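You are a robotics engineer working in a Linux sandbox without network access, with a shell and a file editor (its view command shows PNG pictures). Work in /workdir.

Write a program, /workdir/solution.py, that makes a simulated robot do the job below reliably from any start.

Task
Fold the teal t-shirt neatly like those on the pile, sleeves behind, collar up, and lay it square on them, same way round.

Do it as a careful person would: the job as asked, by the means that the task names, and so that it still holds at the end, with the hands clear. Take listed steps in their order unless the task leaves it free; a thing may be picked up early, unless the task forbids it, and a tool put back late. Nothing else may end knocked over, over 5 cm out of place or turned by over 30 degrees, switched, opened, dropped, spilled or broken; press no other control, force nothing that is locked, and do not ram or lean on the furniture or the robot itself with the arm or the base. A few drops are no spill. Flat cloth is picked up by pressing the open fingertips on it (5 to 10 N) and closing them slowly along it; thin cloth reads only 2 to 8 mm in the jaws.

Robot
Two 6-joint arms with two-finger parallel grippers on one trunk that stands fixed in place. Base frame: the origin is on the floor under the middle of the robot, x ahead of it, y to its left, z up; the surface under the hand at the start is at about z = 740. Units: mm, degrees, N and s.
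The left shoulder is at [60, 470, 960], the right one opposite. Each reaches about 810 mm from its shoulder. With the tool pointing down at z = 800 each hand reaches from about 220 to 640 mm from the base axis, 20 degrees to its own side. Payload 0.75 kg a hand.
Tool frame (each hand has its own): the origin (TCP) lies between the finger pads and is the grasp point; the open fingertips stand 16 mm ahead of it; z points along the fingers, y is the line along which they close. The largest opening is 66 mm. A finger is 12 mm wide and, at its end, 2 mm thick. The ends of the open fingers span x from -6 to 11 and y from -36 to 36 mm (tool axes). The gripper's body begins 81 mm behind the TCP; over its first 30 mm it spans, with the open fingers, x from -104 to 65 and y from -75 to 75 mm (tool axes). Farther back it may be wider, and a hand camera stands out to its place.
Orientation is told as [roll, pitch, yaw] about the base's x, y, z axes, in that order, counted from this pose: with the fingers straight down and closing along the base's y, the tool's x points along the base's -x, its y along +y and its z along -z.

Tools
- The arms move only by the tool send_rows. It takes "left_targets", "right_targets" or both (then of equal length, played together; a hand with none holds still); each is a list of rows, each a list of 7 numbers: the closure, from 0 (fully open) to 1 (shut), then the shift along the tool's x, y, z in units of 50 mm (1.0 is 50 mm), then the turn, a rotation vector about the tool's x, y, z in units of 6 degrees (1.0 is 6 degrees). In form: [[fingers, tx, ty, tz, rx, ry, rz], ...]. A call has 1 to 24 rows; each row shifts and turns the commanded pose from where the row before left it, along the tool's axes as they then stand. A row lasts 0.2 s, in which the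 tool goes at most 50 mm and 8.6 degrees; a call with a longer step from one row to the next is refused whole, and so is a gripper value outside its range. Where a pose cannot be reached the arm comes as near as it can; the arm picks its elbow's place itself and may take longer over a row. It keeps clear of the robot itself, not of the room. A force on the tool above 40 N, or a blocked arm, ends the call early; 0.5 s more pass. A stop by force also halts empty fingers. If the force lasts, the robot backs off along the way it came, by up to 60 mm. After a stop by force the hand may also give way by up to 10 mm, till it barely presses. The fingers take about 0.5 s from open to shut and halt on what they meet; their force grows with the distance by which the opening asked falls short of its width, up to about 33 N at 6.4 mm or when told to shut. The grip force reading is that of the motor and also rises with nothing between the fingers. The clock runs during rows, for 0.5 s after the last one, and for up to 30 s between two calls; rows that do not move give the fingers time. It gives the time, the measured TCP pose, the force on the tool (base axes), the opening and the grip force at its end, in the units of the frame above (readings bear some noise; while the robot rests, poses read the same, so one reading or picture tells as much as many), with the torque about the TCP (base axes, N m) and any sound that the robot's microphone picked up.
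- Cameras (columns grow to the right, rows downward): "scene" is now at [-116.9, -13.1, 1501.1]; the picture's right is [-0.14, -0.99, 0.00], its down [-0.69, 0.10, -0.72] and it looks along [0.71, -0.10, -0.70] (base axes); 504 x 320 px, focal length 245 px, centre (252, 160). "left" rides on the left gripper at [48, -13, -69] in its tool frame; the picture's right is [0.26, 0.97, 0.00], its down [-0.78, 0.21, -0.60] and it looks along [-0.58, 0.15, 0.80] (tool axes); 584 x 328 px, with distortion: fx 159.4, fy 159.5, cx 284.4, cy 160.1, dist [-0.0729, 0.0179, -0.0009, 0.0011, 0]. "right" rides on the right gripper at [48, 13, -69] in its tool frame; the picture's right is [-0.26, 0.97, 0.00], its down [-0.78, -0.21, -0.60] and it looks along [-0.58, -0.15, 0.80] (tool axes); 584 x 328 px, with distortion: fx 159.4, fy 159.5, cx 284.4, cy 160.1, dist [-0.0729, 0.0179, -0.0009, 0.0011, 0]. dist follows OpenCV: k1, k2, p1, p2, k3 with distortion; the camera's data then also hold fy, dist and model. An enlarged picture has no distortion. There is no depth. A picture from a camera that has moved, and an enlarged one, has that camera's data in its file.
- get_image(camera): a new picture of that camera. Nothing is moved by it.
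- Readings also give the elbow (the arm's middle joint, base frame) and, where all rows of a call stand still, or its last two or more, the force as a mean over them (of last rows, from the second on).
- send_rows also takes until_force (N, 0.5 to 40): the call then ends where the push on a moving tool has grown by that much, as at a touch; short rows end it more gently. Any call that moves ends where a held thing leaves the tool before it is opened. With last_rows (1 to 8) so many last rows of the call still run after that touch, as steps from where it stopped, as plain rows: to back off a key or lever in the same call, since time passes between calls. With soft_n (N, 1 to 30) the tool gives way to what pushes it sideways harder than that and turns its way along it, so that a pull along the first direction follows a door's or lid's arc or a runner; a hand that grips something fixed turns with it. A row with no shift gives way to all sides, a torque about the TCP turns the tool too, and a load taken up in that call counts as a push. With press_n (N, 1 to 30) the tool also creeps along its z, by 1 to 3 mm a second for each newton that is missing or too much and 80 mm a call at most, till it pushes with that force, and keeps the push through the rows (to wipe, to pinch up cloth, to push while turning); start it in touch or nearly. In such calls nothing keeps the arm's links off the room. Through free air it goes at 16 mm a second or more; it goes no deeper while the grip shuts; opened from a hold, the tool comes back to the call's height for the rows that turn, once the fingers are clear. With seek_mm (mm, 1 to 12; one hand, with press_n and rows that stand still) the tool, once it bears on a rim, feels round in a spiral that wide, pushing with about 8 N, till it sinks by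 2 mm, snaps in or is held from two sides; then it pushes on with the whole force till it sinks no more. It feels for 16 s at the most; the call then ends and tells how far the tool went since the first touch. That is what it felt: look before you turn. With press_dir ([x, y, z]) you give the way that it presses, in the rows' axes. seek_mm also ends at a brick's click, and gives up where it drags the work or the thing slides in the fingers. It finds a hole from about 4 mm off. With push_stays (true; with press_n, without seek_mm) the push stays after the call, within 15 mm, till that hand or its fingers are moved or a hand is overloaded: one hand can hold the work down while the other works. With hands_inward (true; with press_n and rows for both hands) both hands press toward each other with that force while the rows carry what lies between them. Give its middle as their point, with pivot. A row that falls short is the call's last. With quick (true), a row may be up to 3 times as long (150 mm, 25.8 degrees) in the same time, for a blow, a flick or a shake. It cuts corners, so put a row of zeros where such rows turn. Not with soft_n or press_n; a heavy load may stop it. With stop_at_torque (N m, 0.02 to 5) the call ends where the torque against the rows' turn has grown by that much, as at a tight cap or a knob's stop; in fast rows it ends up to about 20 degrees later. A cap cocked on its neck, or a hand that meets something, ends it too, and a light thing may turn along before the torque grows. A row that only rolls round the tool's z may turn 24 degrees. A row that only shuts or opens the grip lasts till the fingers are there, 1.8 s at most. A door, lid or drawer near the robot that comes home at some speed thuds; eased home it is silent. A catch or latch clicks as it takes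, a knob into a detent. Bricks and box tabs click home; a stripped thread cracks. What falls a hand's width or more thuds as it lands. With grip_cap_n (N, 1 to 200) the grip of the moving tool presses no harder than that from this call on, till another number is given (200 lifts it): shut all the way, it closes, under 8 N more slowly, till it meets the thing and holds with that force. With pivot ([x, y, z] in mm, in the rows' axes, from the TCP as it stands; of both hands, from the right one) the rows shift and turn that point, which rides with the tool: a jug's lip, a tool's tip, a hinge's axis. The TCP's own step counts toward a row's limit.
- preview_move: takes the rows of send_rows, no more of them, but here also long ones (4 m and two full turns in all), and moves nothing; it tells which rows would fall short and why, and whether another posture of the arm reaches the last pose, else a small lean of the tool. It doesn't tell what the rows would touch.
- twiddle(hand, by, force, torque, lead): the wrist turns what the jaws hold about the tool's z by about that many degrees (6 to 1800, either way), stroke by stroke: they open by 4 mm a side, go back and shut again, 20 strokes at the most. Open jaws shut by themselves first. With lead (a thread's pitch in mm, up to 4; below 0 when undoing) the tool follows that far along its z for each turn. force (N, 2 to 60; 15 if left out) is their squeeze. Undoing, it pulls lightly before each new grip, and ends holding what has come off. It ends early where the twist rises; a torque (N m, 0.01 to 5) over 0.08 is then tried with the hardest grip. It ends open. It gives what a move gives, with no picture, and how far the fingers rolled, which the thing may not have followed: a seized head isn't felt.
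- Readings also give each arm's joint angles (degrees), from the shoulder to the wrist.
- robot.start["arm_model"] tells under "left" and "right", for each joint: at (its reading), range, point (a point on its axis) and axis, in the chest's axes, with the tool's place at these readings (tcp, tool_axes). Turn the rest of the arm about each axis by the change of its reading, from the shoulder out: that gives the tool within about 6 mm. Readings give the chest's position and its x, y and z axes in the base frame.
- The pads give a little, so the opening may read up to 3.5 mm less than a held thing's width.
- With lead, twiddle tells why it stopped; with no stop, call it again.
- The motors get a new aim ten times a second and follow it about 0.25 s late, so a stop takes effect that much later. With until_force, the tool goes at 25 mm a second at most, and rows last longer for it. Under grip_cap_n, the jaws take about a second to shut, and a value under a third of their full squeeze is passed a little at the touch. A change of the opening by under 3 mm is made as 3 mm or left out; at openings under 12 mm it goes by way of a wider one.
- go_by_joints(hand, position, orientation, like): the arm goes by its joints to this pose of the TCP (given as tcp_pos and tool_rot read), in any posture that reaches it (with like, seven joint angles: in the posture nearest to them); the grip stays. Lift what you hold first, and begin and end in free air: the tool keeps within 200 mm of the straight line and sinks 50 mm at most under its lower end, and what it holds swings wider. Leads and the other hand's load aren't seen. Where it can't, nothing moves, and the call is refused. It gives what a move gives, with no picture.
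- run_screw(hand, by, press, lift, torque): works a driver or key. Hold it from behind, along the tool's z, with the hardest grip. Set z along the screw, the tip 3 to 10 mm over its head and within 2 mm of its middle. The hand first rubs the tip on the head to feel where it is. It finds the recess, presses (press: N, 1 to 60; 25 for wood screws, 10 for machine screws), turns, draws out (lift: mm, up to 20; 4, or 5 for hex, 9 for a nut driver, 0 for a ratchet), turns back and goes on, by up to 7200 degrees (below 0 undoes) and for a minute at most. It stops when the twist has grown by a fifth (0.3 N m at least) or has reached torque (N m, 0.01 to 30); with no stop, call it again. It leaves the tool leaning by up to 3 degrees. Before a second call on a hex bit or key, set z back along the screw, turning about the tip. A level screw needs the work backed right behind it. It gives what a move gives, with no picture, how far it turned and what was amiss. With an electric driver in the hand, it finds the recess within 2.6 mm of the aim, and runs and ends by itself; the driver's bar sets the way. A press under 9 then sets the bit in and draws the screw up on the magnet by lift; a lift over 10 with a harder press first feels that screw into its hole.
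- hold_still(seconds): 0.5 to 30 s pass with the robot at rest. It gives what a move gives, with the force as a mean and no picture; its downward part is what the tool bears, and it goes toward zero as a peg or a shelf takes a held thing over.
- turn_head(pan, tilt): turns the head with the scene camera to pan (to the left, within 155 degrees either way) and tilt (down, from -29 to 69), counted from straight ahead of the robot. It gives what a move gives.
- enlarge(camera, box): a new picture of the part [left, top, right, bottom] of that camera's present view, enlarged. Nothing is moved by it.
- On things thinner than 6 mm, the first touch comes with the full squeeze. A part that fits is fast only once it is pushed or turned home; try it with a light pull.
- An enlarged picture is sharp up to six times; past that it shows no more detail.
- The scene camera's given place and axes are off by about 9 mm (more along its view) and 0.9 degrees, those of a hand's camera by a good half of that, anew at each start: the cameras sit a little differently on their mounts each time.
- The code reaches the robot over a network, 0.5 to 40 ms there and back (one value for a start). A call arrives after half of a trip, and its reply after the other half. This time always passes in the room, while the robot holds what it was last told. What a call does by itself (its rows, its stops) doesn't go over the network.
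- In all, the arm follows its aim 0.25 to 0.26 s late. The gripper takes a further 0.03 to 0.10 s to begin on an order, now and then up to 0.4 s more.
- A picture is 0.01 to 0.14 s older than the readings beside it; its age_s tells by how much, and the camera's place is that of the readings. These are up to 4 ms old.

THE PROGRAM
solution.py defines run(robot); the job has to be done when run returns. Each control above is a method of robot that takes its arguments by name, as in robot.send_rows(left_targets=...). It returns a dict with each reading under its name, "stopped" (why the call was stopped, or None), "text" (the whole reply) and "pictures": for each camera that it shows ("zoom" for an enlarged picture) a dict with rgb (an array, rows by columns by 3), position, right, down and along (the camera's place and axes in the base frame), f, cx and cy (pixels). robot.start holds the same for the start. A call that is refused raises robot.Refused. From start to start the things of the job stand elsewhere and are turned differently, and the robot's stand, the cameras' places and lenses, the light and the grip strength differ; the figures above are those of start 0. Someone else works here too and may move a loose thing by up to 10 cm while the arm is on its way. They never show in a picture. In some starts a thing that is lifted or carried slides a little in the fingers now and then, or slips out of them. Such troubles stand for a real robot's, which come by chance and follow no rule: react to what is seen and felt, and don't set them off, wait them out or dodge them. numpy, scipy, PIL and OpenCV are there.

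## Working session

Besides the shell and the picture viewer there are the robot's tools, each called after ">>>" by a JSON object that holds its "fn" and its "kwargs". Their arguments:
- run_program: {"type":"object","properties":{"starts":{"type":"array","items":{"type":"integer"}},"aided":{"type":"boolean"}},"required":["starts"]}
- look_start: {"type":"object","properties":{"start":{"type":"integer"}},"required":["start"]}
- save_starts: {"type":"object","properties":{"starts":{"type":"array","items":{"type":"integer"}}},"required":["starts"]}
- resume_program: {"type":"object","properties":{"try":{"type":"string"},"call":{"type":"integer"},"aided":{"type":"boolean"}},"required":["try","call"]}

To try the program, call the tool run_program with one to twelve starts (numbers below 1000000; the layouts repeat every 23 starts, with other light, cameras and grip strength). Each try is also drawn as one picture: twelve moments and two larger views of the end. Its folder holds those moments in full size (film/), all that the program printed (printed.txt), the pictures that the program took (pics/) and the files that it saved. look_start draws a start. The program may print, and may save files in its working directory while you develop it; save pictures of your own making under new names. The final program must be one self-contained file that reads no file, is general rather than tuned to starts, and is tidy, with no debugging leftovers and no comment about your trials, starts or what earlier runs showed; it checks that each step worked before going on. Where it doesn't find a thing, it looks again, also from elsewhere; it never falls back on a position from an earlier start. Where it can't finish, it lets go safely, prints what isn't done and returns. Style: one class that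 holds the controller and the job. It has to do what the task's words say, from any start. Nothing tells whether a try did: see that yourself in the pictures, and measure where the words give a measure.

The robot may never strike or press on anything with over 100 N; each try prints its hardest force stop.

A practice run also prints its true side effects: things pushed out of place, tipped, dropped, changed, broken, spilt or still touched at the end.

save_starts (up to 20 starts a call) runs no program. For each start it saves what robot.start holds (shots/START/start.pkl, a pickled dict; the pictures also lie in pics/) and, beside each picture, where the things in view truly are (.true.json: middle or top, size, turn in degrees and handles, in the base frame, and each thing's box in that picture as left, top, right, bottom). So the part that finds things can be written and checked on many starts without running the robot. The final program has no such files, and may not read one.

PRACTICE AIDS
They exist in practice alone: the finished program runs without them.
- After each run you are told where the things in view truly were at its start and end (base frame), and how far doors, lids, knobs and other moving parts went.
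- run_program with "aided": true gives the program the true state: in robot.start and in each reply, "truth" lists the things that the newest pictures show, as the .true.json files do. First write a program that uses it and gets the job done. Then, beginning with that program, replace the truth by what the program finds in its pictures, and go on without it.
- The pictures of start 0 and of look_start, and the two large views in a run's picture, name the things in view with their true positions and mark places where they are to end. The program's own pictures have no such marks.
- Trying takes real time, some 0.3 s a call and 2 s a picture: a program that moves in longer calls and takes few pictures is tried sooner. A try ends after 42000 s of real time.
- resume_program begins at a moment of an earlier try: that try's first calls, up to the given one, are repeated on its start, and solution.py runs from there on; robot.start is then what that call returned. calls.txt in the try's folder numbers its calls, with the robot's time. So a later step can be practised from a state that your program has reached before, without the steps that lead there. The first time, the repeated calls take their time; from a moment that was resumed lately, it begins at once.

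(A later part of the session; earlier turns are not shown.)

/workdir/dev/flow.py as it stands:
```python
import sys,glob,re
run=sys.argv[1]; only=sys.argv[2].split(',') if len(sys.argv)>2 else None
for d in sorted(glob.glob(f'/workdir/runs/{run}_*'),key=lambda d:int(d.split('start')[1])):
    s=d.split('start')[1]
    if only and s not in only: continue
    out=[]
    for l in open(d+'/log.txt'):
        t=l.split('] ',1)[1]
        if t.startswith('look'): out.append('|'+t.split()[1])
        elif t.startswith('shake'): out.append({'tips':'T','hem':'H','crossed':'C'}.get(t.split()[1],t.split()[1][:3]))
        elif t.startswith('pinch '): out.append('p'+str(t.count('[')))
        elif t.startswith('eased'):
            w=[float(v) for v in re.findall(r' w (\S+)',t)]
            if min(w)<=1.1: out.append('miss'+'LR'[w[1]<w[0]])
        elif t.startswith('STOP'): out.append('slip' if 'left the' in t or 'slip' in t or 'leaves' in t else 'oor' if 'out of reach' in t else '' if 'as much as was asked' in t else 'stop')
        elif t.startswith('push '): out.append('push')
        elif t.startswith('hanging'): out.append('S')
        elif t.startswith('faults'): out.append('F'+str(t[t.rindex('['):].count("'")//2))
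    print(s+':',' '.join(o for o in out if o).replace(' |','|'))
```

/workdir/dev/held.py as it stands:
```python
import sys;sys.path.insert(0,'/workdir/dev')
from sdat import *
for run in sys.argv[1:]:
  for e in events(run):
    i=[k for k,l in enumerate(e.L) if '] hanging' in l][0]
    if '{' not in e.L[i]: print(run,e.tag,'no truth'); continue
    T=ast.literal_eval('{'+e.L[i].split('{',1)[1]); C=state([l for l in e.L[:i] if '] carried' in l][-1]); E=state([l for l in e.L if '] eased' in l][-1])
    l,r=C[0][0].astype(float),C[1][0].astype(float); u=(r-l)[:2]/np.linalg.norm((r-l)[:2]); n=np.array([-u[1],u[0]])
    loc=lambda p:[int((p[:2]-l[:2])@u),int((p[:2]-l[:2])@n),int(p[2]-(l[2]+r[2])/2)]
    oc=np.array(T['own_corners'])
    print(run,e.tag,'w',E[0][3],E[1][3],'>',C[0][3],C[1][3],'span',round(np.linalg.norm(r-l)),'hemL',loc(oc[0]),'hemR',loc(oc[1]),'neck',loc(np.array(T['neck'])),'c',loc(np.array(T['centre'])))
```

>>> {"fn": "run_program", "kwargs": {"starts": [0,1,3,4,5,6,8,9,10,13,15,16], "aided": true}}

```text
start 0: the program ran to its end; ended at 218 s after 164 calls; force stops 0; side effects: crew pile was pushed out of place; picture: runs/031_start0/film.png
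truly, at the start (base frame, mm): teal crew t-shirt middle [446.0, 159.0, 768.0], its own corners (two of the hem, then the upper outer ends) [[381.0, 168.0, 742.0], [421.0, 85.0, 742.0], [455.0, 63.0, 741.0], [391.0, 234.0, 741.0]], the middle of its top edge [547.0, 152.0, 742.0], 21% lying open; folded red crew t-shirt middle [342.0, -359.0, 771.0], turned -90.0 degrees; folded blue crew t-shirt middle [353.0, -367.0, 750.0], turned -92.0 degrees
truly, at the end (base frame, mm): teal crew t-shirt middle [349.0, -207.0, 792.0], its own corners (two of the hem, then the upper outer ends) [[447.0, -231.0, 783.0], [390.0, -247.0, 784.0], [354.0, -174.0, 783.0], [378.0, -261.0, 792.0]], the middle of its top edge [462.0, -256.0, 783.0], 31% lying open
Not done: the t-shirt is on the pile, but its edges are off those of the pile

start 1: the program ran to its end; ended at 220 s after 162 calls; force stops 0; side effects: crew pile was pushed out of place; picture: runs/031_start1/film.png
truly, at the start (base frame, mm): teal crew t-shirt middle [426.0, 18.0, 768.0], its own corners (two of the hem, then the upper outer ends) [[361.0, 27.0, 742.0], [400.0, -55.0, 742.0], [434.0, -78.0, 741.0], [371.0, 94.0, 741.0]], the middle of its top edge [527.0, 10.0, 742.0], 20% lying open; folded red crew t-shirt middle [323.0, -269.0, 771.0], turned -105.0 degrees; folded blue crew t-shirt middle [330.0, -280.0, 750.0], turned -108.0 degrees
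truly, at the end (base frame, mm): teal crew t-shirt middle [331.0, -198.0, 794.0], its own corners (two of the hem, then the upper outer ends) [[419.0, -202.0, 783.0], [374.0, -218.0, 787.0], [363.0, -162.0, 783.0], [353.0, -254.0, 795.0]], the middle of its top edge [460.0, -207.0, 776.0], 31% lying open
Not done: the t-shirt is on the pile, but its size is not that of the pile

start 3: the program ran to its end; ended at 233 s after 178 calls; force stops 0; side effects: crew pile was pushed out of place; picture: runs/031_start3/film.png
truly, at the start (base frame, mm): teal crew t-shirt middle [345.0, 20.0, 768.0], its own corners (two of the hem, then the upper outer ends) [[280.0, 32.0, 742.0], [317.0, -52.0, 742.0], [350.0, -76.0, 741.0], [293.0, 98.0, 741.0]], the middle of its top edge [446.0, 10.0, 742.0], 21% lying open; folded red crew t-shirt middle [407.0, -271.0, 771.0], turned -69.0 degrees; folded blue crew t-shirt middle [420.0, -273.0, 750.0], turned -72.0 degrees
truly, at the end (base frame, mm): teal crew t-shirt middle [394.0, -159.0, 793.0], its own corners (two of the hem, then the upper outer ends) [[523.0, -94.0, 779.0], [491.0, -152.0, 783.0], [399.0, -102.0, 782.0], [405.0, -201.0, 791.0]], the middle of its top edge [503.0, -158.0, 793.0], 27% lying open

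start 4: the program ran to its end; ended at 250 s after 164 calls; force stops 0; side effects: crew pile was pushed out of place; picture: runs/031_start4/film.png
truly, at the start (base frame, mm): teal crew t-shirt middle [335.0, 49.0, 768.0], its own corners (two of the hem, then the upper outer ends) [[272.0, 66.0, 742.0], [301.0, -21.0, 742.0], [332.0, -48.0, 741.0], [290.0, 131.0, 741.0]], the middle of its top edge [435.0, 30.0, 742.0], 21% lying open; folded red crew t-shirt middle [453.0, -315.0, 771.0], turned -110.0 degrees; folded blue crew t-shirt middle [458.0, -323.0, 750.0], turned -113.0 degrees
truly, at the end (base frame, mm): teal crew t-shirt middle [509.0, -216.0, 796.0], its own corners (two of the hem, then the upper outer ends) [[628.0, -264.0, 783.0], [551.0, -245.0, 783.0], [545.0, -176.0, 782.0], [514.0, -262.0, 795.0]], the middle of its top edge [596.0, -301.0, 786.0], 29% lying open
Not done: the t-shirt is on the pile, but a part sticks out
Not done: the t-shirt is on the pile, but it is wrinkled

start 5: the program ran to its end; ended at 235 s after 166 calls; force stops 0; side effects: crew pile was pushed out of place; picture: runs/031_start5/film.png
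truly, at the start (base frame, mm): teal crew t-shirt middle [416.0, 44.0, 768.0], its own corners (two of the hem, then the upper outer ends) [[351.0, 49.0, 742.0], [397.0, -31.0, 742.0], [432.0, -51.0, 741.0], [357.0, 116.0, 741.0]], the middle of its top edge [518.0, 44.0, 742.0], 21% lying open; folded red crew t-shirt middle [360.0, -413.0, 771.0], turned -90.0 degrees
truly, at the end (base frame, mm): teal crew t-shirt middle [386.0, -232.0, 792.0], its own corners (two of the hem, then the upper outer ends) [[480.0, -279.0, 783.0], [419.0, -262.0, 783.0], [376.0, -189.0, 782.0], [405.0, -289.0, 788.0]], the middle of its top edge [477.0, -314.0, 783.0], 30% lying open
Not done: the t-shirt is on the pile, but its edges are off those of the pile
Not done: the t-shirt is on the pile, but it is not square
Not done: the t-shirt is on the pile, but a part sticks out
Not done: the t-shirt is on the pile, but its front is not in the middle on top

start 6: the program ran to its end; ended at 227 s after 166 calls; force stops 0; side effects: crew pile was pushed out of place; picture: runs/031_start6/film.png
truly, at the start (base frame, mm): teal crew t-shirt middle [325.0, 105.0, 768.0], its own corners (two of the hem, then the upper outer ends) [[267.0, 136.0, 742.0], [277.0, 45.0, 742.0], [301.0, 11.0, 741.0], [299.0, 195.0, 741.0]], the middle of its top edge [419.0, 64.0, 742.0], 20% lying open; folded red crew t-shirt middle [446.0, -388.0, 771.0], turned -72.0 degrees; folded blue crew t-shirt middle [459.0, -388.0, 750.0], turned -74.0 degrees
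truly, at the end (base frame, mm): teal crew t-shirt middle [443.0, -193.0, 793.0], its own corners (two of the hem, then the upper outer ends) [[566.0, -188.0, 783.0], [475.0, -225.0, 787.0], [466.0, -170.0, 783.0], [458.0, -236.0, 795.0]], the middle of its top edge [565.0, -230.0, 783.0], 32% lying open
Not done: the t-shirt is on the pile, but its edges are off those of the pile
Not done: the t-shirt is on the pile, but a part sticks out

start 8: the program ran to its end; ended at 279 s after 187 calls; force stops 0; side effects: crew pile was pushed out of place; picture: runs/031_start8/film.png
truly, at the start (base frame, mm): teal crew t-shirt middle [411.0, 115.0, 768.0], its own corners (two of the hem, then the upper outer ends) [[346.0, 117.0, 742.0], [395.0, 39.0, 742.0], [431.0, 20.0, 741.0], [349.0, 184.0, 741.0]], the middle of its top edge [513.0, 119.0, 742.0], 20% lying open; folded red crew t-shirt middle [430.0, -385.0, 771.0], turned -101.0 degrees; folded blue crew t-shirt middle [438.0, -399.0, 750.0], turned -104.0 degrees
truly, at the end (base frame, mm): teal crew t-shirt middle [455.0, -213.0, 789.0], its own corners (two of the hem, then the upper outer ends) [[456.0, -272.0, 787.0], [404.0, -176.0, 772.0], [479.0, -191.0, 782.0], [495.0, -277.0, 786.0]], the middle of its top edge [572.0, -296.0, 783.0], 33% lying open
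Not done: the t-shirt is on the pile, but its size is not that of the pile
Not done: the t-shirt is on the pile, but its edges are off those of the pile
Not done: the t-shirt is on the pile, but it is not square
Not done: the t-shirt is on the pile, but a part sticks out
Not done: the t-shirt is on the pile, but it is wrinkled
Not done: the t-shirt is on the pile, but its front is not in the middle on top

start 9: the program ran to its end; ended at 250 s after 169 calls; force stops 0; side effects: none; picture: runs/031_start9/film.png
truly, at the start (base frame, mm): teal crew t-shirt middle [484.0, 153.0, 768.0], its own corners (two of the hem, then the upper outer ends) [[420.0, 167.0, 742.0], [452.0, 82.0, 742.0], [485.0, 56.0, 741.0], [436.0, 233.0, 741.0]], the middle of its top edge [585.0, 137.0, 742.0], 20% lying open; folded red crew t-shirt middle [391.0, -245.0, 771.0], turned -83.0 degrees; folded blue crew t-shirt middle [404.0, -248.0, 750.0], turned -86.0 degrees
truly, at the end (base frame, mm): teal crew t-shirt middle [590.0, 111.0, 752.0], its own corners (two of the hem, then the upper outer ends) [[561.0, 239.0, 768.0], [589.0, -52.0, 763.0], [625.0, -104.0, 757.0], [641.0, 338.0, 754.0]], the middle of its top edge [554.0, 112.0, 756.0], 32% lying open
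Not done: the t-shirt could not be folded

start 10: the program ran to its end; ended at 258 s after 188 calls; force stops 0; side effects: crew pile was pushed out of place; crew pile was pushed out of place; picture: runs/031_start10/film.png
truly, at the start (base frame, mm): teal crew t-shirt middle [557.0, 186.0, 768.0], its own corners (two of the hem, then the upper outer ends) [[498.0, 214.0, 742.0], [511.0, 123.0, 742.0], [537.0, 91.0, 741.0], [527.0, 274.0, 741.0]], the middle of its top edge [652.0, 149.0, 742.0], 21% lying open; folded red crew t-shirt middle [542.0, -304.0, 771.0], turned -103.0 degrees; folded blue crew t-shirt middle [550.0, -317.0, 750.0], turned -105.0 degrees
truly, at the end (base frame, mm): teal crew t-shirt middle [405.0, -244.0, 793.0], its own corners (two of the hem, then the upper outer ends) [[488.0, -273.0, 783.0], [461.0, -273.0, 789.0], [483.0, -219.0, 783.0], [391.0, -283.0, 801.0]], the middle of its top edge [500.0, -322.0, 783.0], 27% lying open; yellow wide-footed mug middle [3.0, 737.0, 772.0], turned 30.0 degrees
Not done: the t-shirt is on the pile, but it is wrinkled
Not done: the t-shirt is on the pile, but its front is not in the middle on top

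start 13: the program ran to its end; ended at 256 s after 177 calls; force stops 0; side effects: crew pile was pushed out of place; picture: runs/031_start13/film.png
truly, at the start (base frame, mm): teal crew t-shirt middle [439.0, 66.0, 768.0], its own corners (two of the hem, then the upper outer ends) [[384.0, 102.0, 742.0], [385.0, 10.0, 742.0], [406.0, -25.0, 741.0], [422.0, 158.0, 741.0]], the middle of its top edge [528.0, 16.0, 742.0], 20% lying open; folded red crew t-shirt middle [450.0, -357.0, 771.0], turned -115.0 degrees
truly, at the end (base frame, mm): teal crew t-shirt middle [478.0, -224.0, 794.0], its own corners (two of the hem, then the upper outer ends) [[592.0, -244.0, 783.0], [514.0, -243.0, 783.0], [503.0, -193.0, 782.0], [488.0, -277.0, 789.0]], the middle of its top edge [570.0, -315.0, 784.0], 30% lying open
Not done: the t-shirt is on the pile, but its size is not that of the pile

start 15: the program ran to its end; ended at 222 s after 163 calls; force stops 0; side effects: crew pile was pushed out of place; picture: runs/031_start15/film.png
truly, at the start (base frame, mm): teal crew t-shirt middle [349.0, 147.0, 768.0], its own corners (two of the hem, then the upper outer ends) [[284.0, 142.0, 742.0], [340.0, 70.0, 742.0], [378.0, 54.0, 741.0], [280.0, 209.0, 741.0]], the middle of its top edge [450.0, 161.0, 742.0], 21% lying open; folded red crew t-shirt middle [420.0, -285.0, 771.0], turned -60.0 degrees; folded blue crew t-shirt middle [432.0, -290.0, 750.0], turned -63.0 degrees
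truly, at the end (base frame, mm): teal crew t-shirt middle [383.0, -143.0, 794.0], its own corners (two of the hem, then the upper outer ends) [[476.0, -116.0, 785.0], [473.0, -138.0, 783.0], [399.0, -84.0, 783.0], [419.0, -177.0, 795.0]], the middle of its top edge [493.0, -131.0, 782.0], 28% lying open

start 16: the program ran to its end; ended at 236 s after 163 calls; force stops 0; side effects: crew pile was pushed out of place; picture: runs/031_start16/film.png
truly, at the start (base frame, mm): teal crew t-shirt middle [408.0, 39.0, 768.0], its own corners (two of the hem, then the upper outer ends) [[343.0, 39.0, 742.0], [395.0, -37.0, 742.0], [431.0, -55.0, 741.0], [343.0, 106.0, 741.0]], the middle of its top edge [510.0, 47.0, 742.0], 20% lying open; folded red crew t-shirt middle [383.0, -327.0, 771.0], turned -63.0 degrees; folded blue crew t-shirt middle [396.0, -332.0, 750.0], turned -65.0 degrees
truly, at the end (base frame, mm): teal crew t-shirt middle [332.0, -159.0, 796.0], its own corners (two of the hem, then the upper outer ends) [[440.0, -114.0, 777.0], [406.0, -114.0, 783.0], [325.0, -79.0, 782.0], [343.0, -207.0, 803.0]], the middle of its top edge [441.0, -145.0, 798.0], 26% lying open
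```

```bash
cd /workdir; python3 dev/flow.py 031; python3 dev/xdat.py 031; python3 dev/held.py 031; python3 dev/tests.py 031 0,1,3,4,5,6 comb2; cp pics/a.png pics/b.png;  python3 dev/tests.py 031 8,10,13,15,16 comb2
```

```text
0: |1 T p2|2 H p2|3 p2 oor|4 push|5 p2 S|6 F2|7 F2|8 F3|9 F5|10 F4|11 F2|12 F1
1: |1 T p2|2 H p2|3 p2 oor|4 push|5 p2 S|6 F3|7 F5|8 F6|9 F6|10 F5|11 F4|12 F1
3: |1 T p2|2 H p2 missL|3 H p2|4 p2 oor|5 push|6 p2 S|7 F3|8 F5|9 F4|10 F4|11 F5|12 F4 oor|13 F0
4: |1 T p2|2 H p2|3 p2 oor|4 push|5 p2 S oor|6 F2|7 F3 oor|8 F2|9 F5|10 F5|11 F4|12 F2
5: |1 T p2|2 H p2|3 p2 oor|4 push|5 p2 S|6 F1|7 F0|8 F1|9 F5|10 F4|11 F5|12 F4
6: |1 T p2|2 H p2|3 p2 oor|4 push|5 p2 S|6 F2|7 F3|8 F4|9 F4|10 F0|11 F2|12 F2
8: |1 T p2|2 H p2|3 H p2|4 p2 oor|5 push|6 p2 S|7 F2|8 F3|9 F2|10 F3|11 F5|12 F6|13 F6
9: |1 T p2|2 H p2|3 H p2|4 p2 oor|5 T p2|6 T p2 missL|7 T p2|8 T p2
10: |1 p1 missR|2 T p2|3 H p2|4 p2 missR|5 p2 oor|6 push|7 p2 S|8 F3|9 F3|10 F2|11 F2|12 F2|13 F3|14 F2
13: |1 T p2|2 H p2|3 p2 oor|4 push push|5 p2 S|6 F0|7 F5|8 F1|9 F5|10 F4|11 F1|12 F1
15: |1 T p2|2 H p2|3 p2 oor|4 push|5 p2 S|6 F4|7 F4|8 F4|9 F6|10 F4|11 F4 oor|12 F0
16: |1 T p2|2 H p2|3 p2 oor|4 push|5 p2 S|6 F4|7 F6|8 F4|9 F4|10 F5|11 F3 oor|12 F0
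031 0a  flat len 417 w 307 pinch from hem [204, 215] w 3.1 3.4 | halved end -89 hemL [101, 164] hemR [103, -157] neck [130, -7] pinch [-70, 93] [81, 92] | hang 175 [167, 16, -227]
031 1a  flat len 415 w 305 pinch from hem [207, 215] w 4.0 4.7 | halved end -95 hemL [93, 147] hemR [72, -142] neck [128, 1] pinch [-76, 89] [85, 86] | hang 184 [143, 38, -228]
031 3a  flat len 417 w 287 pinch from hem [223, 227] w 3.1 4.2 | halved end -93 hemL [135, 141] hemR [129, -168] neck [115, -7] pinch [-72, 95] [75, 90] | hang 169 [200, 28, -243]
031 4a  flat len 417 w 312 pinch from hem [218, 222] w 3.1 3.7 | halved end -84 hemL [121, 149] hemR [120, -161] neck [131, -13] pinch [-66, 92] [79, 88] | hang 170 [184, 17, -238]
031 5a  flat len 420 w 289 pinch from hem [204, 216] w 3.8 1.9 | halved end -83 hemL [91, 140] hemR [116, -137] neck [131, -2] pinch [-63, 91] [81, 89] | hang 169 [182, 20, -221]
031 6a  flat len 415 w 301 pinch from hem [216, 217] w 5.1 3.9 | halved end -85 hemL [123, 145] hemR [107, -161] neck [128, 0] pinch [-64, 92] [79, 86] | hang 173 [167, 29, -239]
031 8a  flat len 423 w 299 pinch from hem [210, 219] w 4.2 7.0 | halved end -90 hemL [103, 158] hemR [103, -141] neck [132, -8] pinch [-69, 91] [82, 95] | hang 175 [181, 11, -219]
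031 10a flat len 395 w 317 pinch from hem [202, 202] w 4.8 3.6 | halved end -85 hemL [99, 158] hemR [105, -163] neck [128, -3] pinch [-61, 94] [78, 92] | hang 158 [168, 23, -249]
031 13a flat len 415 w 300 pinch from hem [211, 217] w 3.5 3.9 | halved end -82 hemL [119, 149] hemR [102, -158] neck [130, -8] pinch [-64, 89] [82, 88] | hang 171 [170, 31, -236]
031 15a flat len 419 w 305 pinch from hem [223, 223] w 5.2 3.2 | halved end -86 hemL [120, 156] hemR [116, -164] neck [129, -12] pinch [-68, 94] [82, 90] | hang 175 [184, 40, -232]
031 16a flat len 417 w 293 pinch from hem [221, 225] w 3.5 5.5 | halved end -91 hemL [130, 136] hemR [102, -154] neck [108, -16] pinch [-75, 95] [81, 91] | hang 181 [203, 13, -242]
031 0a w 5.7 5.0 > 5.5 5.0 span 175 hemL [181, 15, -51] hemR [167, 16, -227] neck [201, 0, -80] c [83, -3, -96]
031 1a w 6.5 5.6 > 6.2 5.3 span 184 hemL [181, 6, -48] hemR [143, 38, -228] neck [211, -2, -70] c [85, 0, -100]
031 3a w 5.0 6.4 > 5.0 5.9 span 169 hemL [214, 26, -16] hemR [200, 28, -243] neck [193, -4, -70] c [90, 2, -105]
031 4a w 5.3 7.1 > 4.7 6.5 span 170 hemL [203, 6, -28] hemR [184, 17, -238] neck [203, -3, -79] c [91, 0, -103]
031 5a w 6.7 7.3 > 6.3 6.5 span 169 hemL [175, 8, -42] hemR [182, 20, -221] neck [205, -2, -81] c [90, 0, -97]
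031 6a w 5.9 7.4 > 5.5 7.0 span 173 hemL [203, 0, -22] hemR [167, 29, -239] neck [200, -4, -64] c [88, -2, -101]
031 8a w 6.7 5.9 > 6.2 4.8 span 175 hemL [179, 12, -51] hemR [181, 11, -219] neck [213, -10, -77] c [91, -4, -97]
031 10a w 3.9 4.1 > 3.6 3.9 span 158 hemL [179, 15, -38] hemR [168, 23, -249] neck [202, -10, -78] c [86, 0, -109]
031 13a w 7.1 6.0 > 4.6 5.3 span 171 hemL [202, 7, -24] hemR [170, 31, -236] neck [201, -5, -76] c [89, 1, -102]
031 15a w 3.5 5.2 > 3.5 5.2 span 175 hemL [201, 14, -50] hemR [184, 40, -232] neck [207, -5, -80] c [94, 1, -105]
031 16a w 4.8 5.3 > 4.3 4.9 span 181 hemL [220, 13, -39] hemR [203, 13, -242] neck [193, -5, -81] c [94, -1, -111]
```

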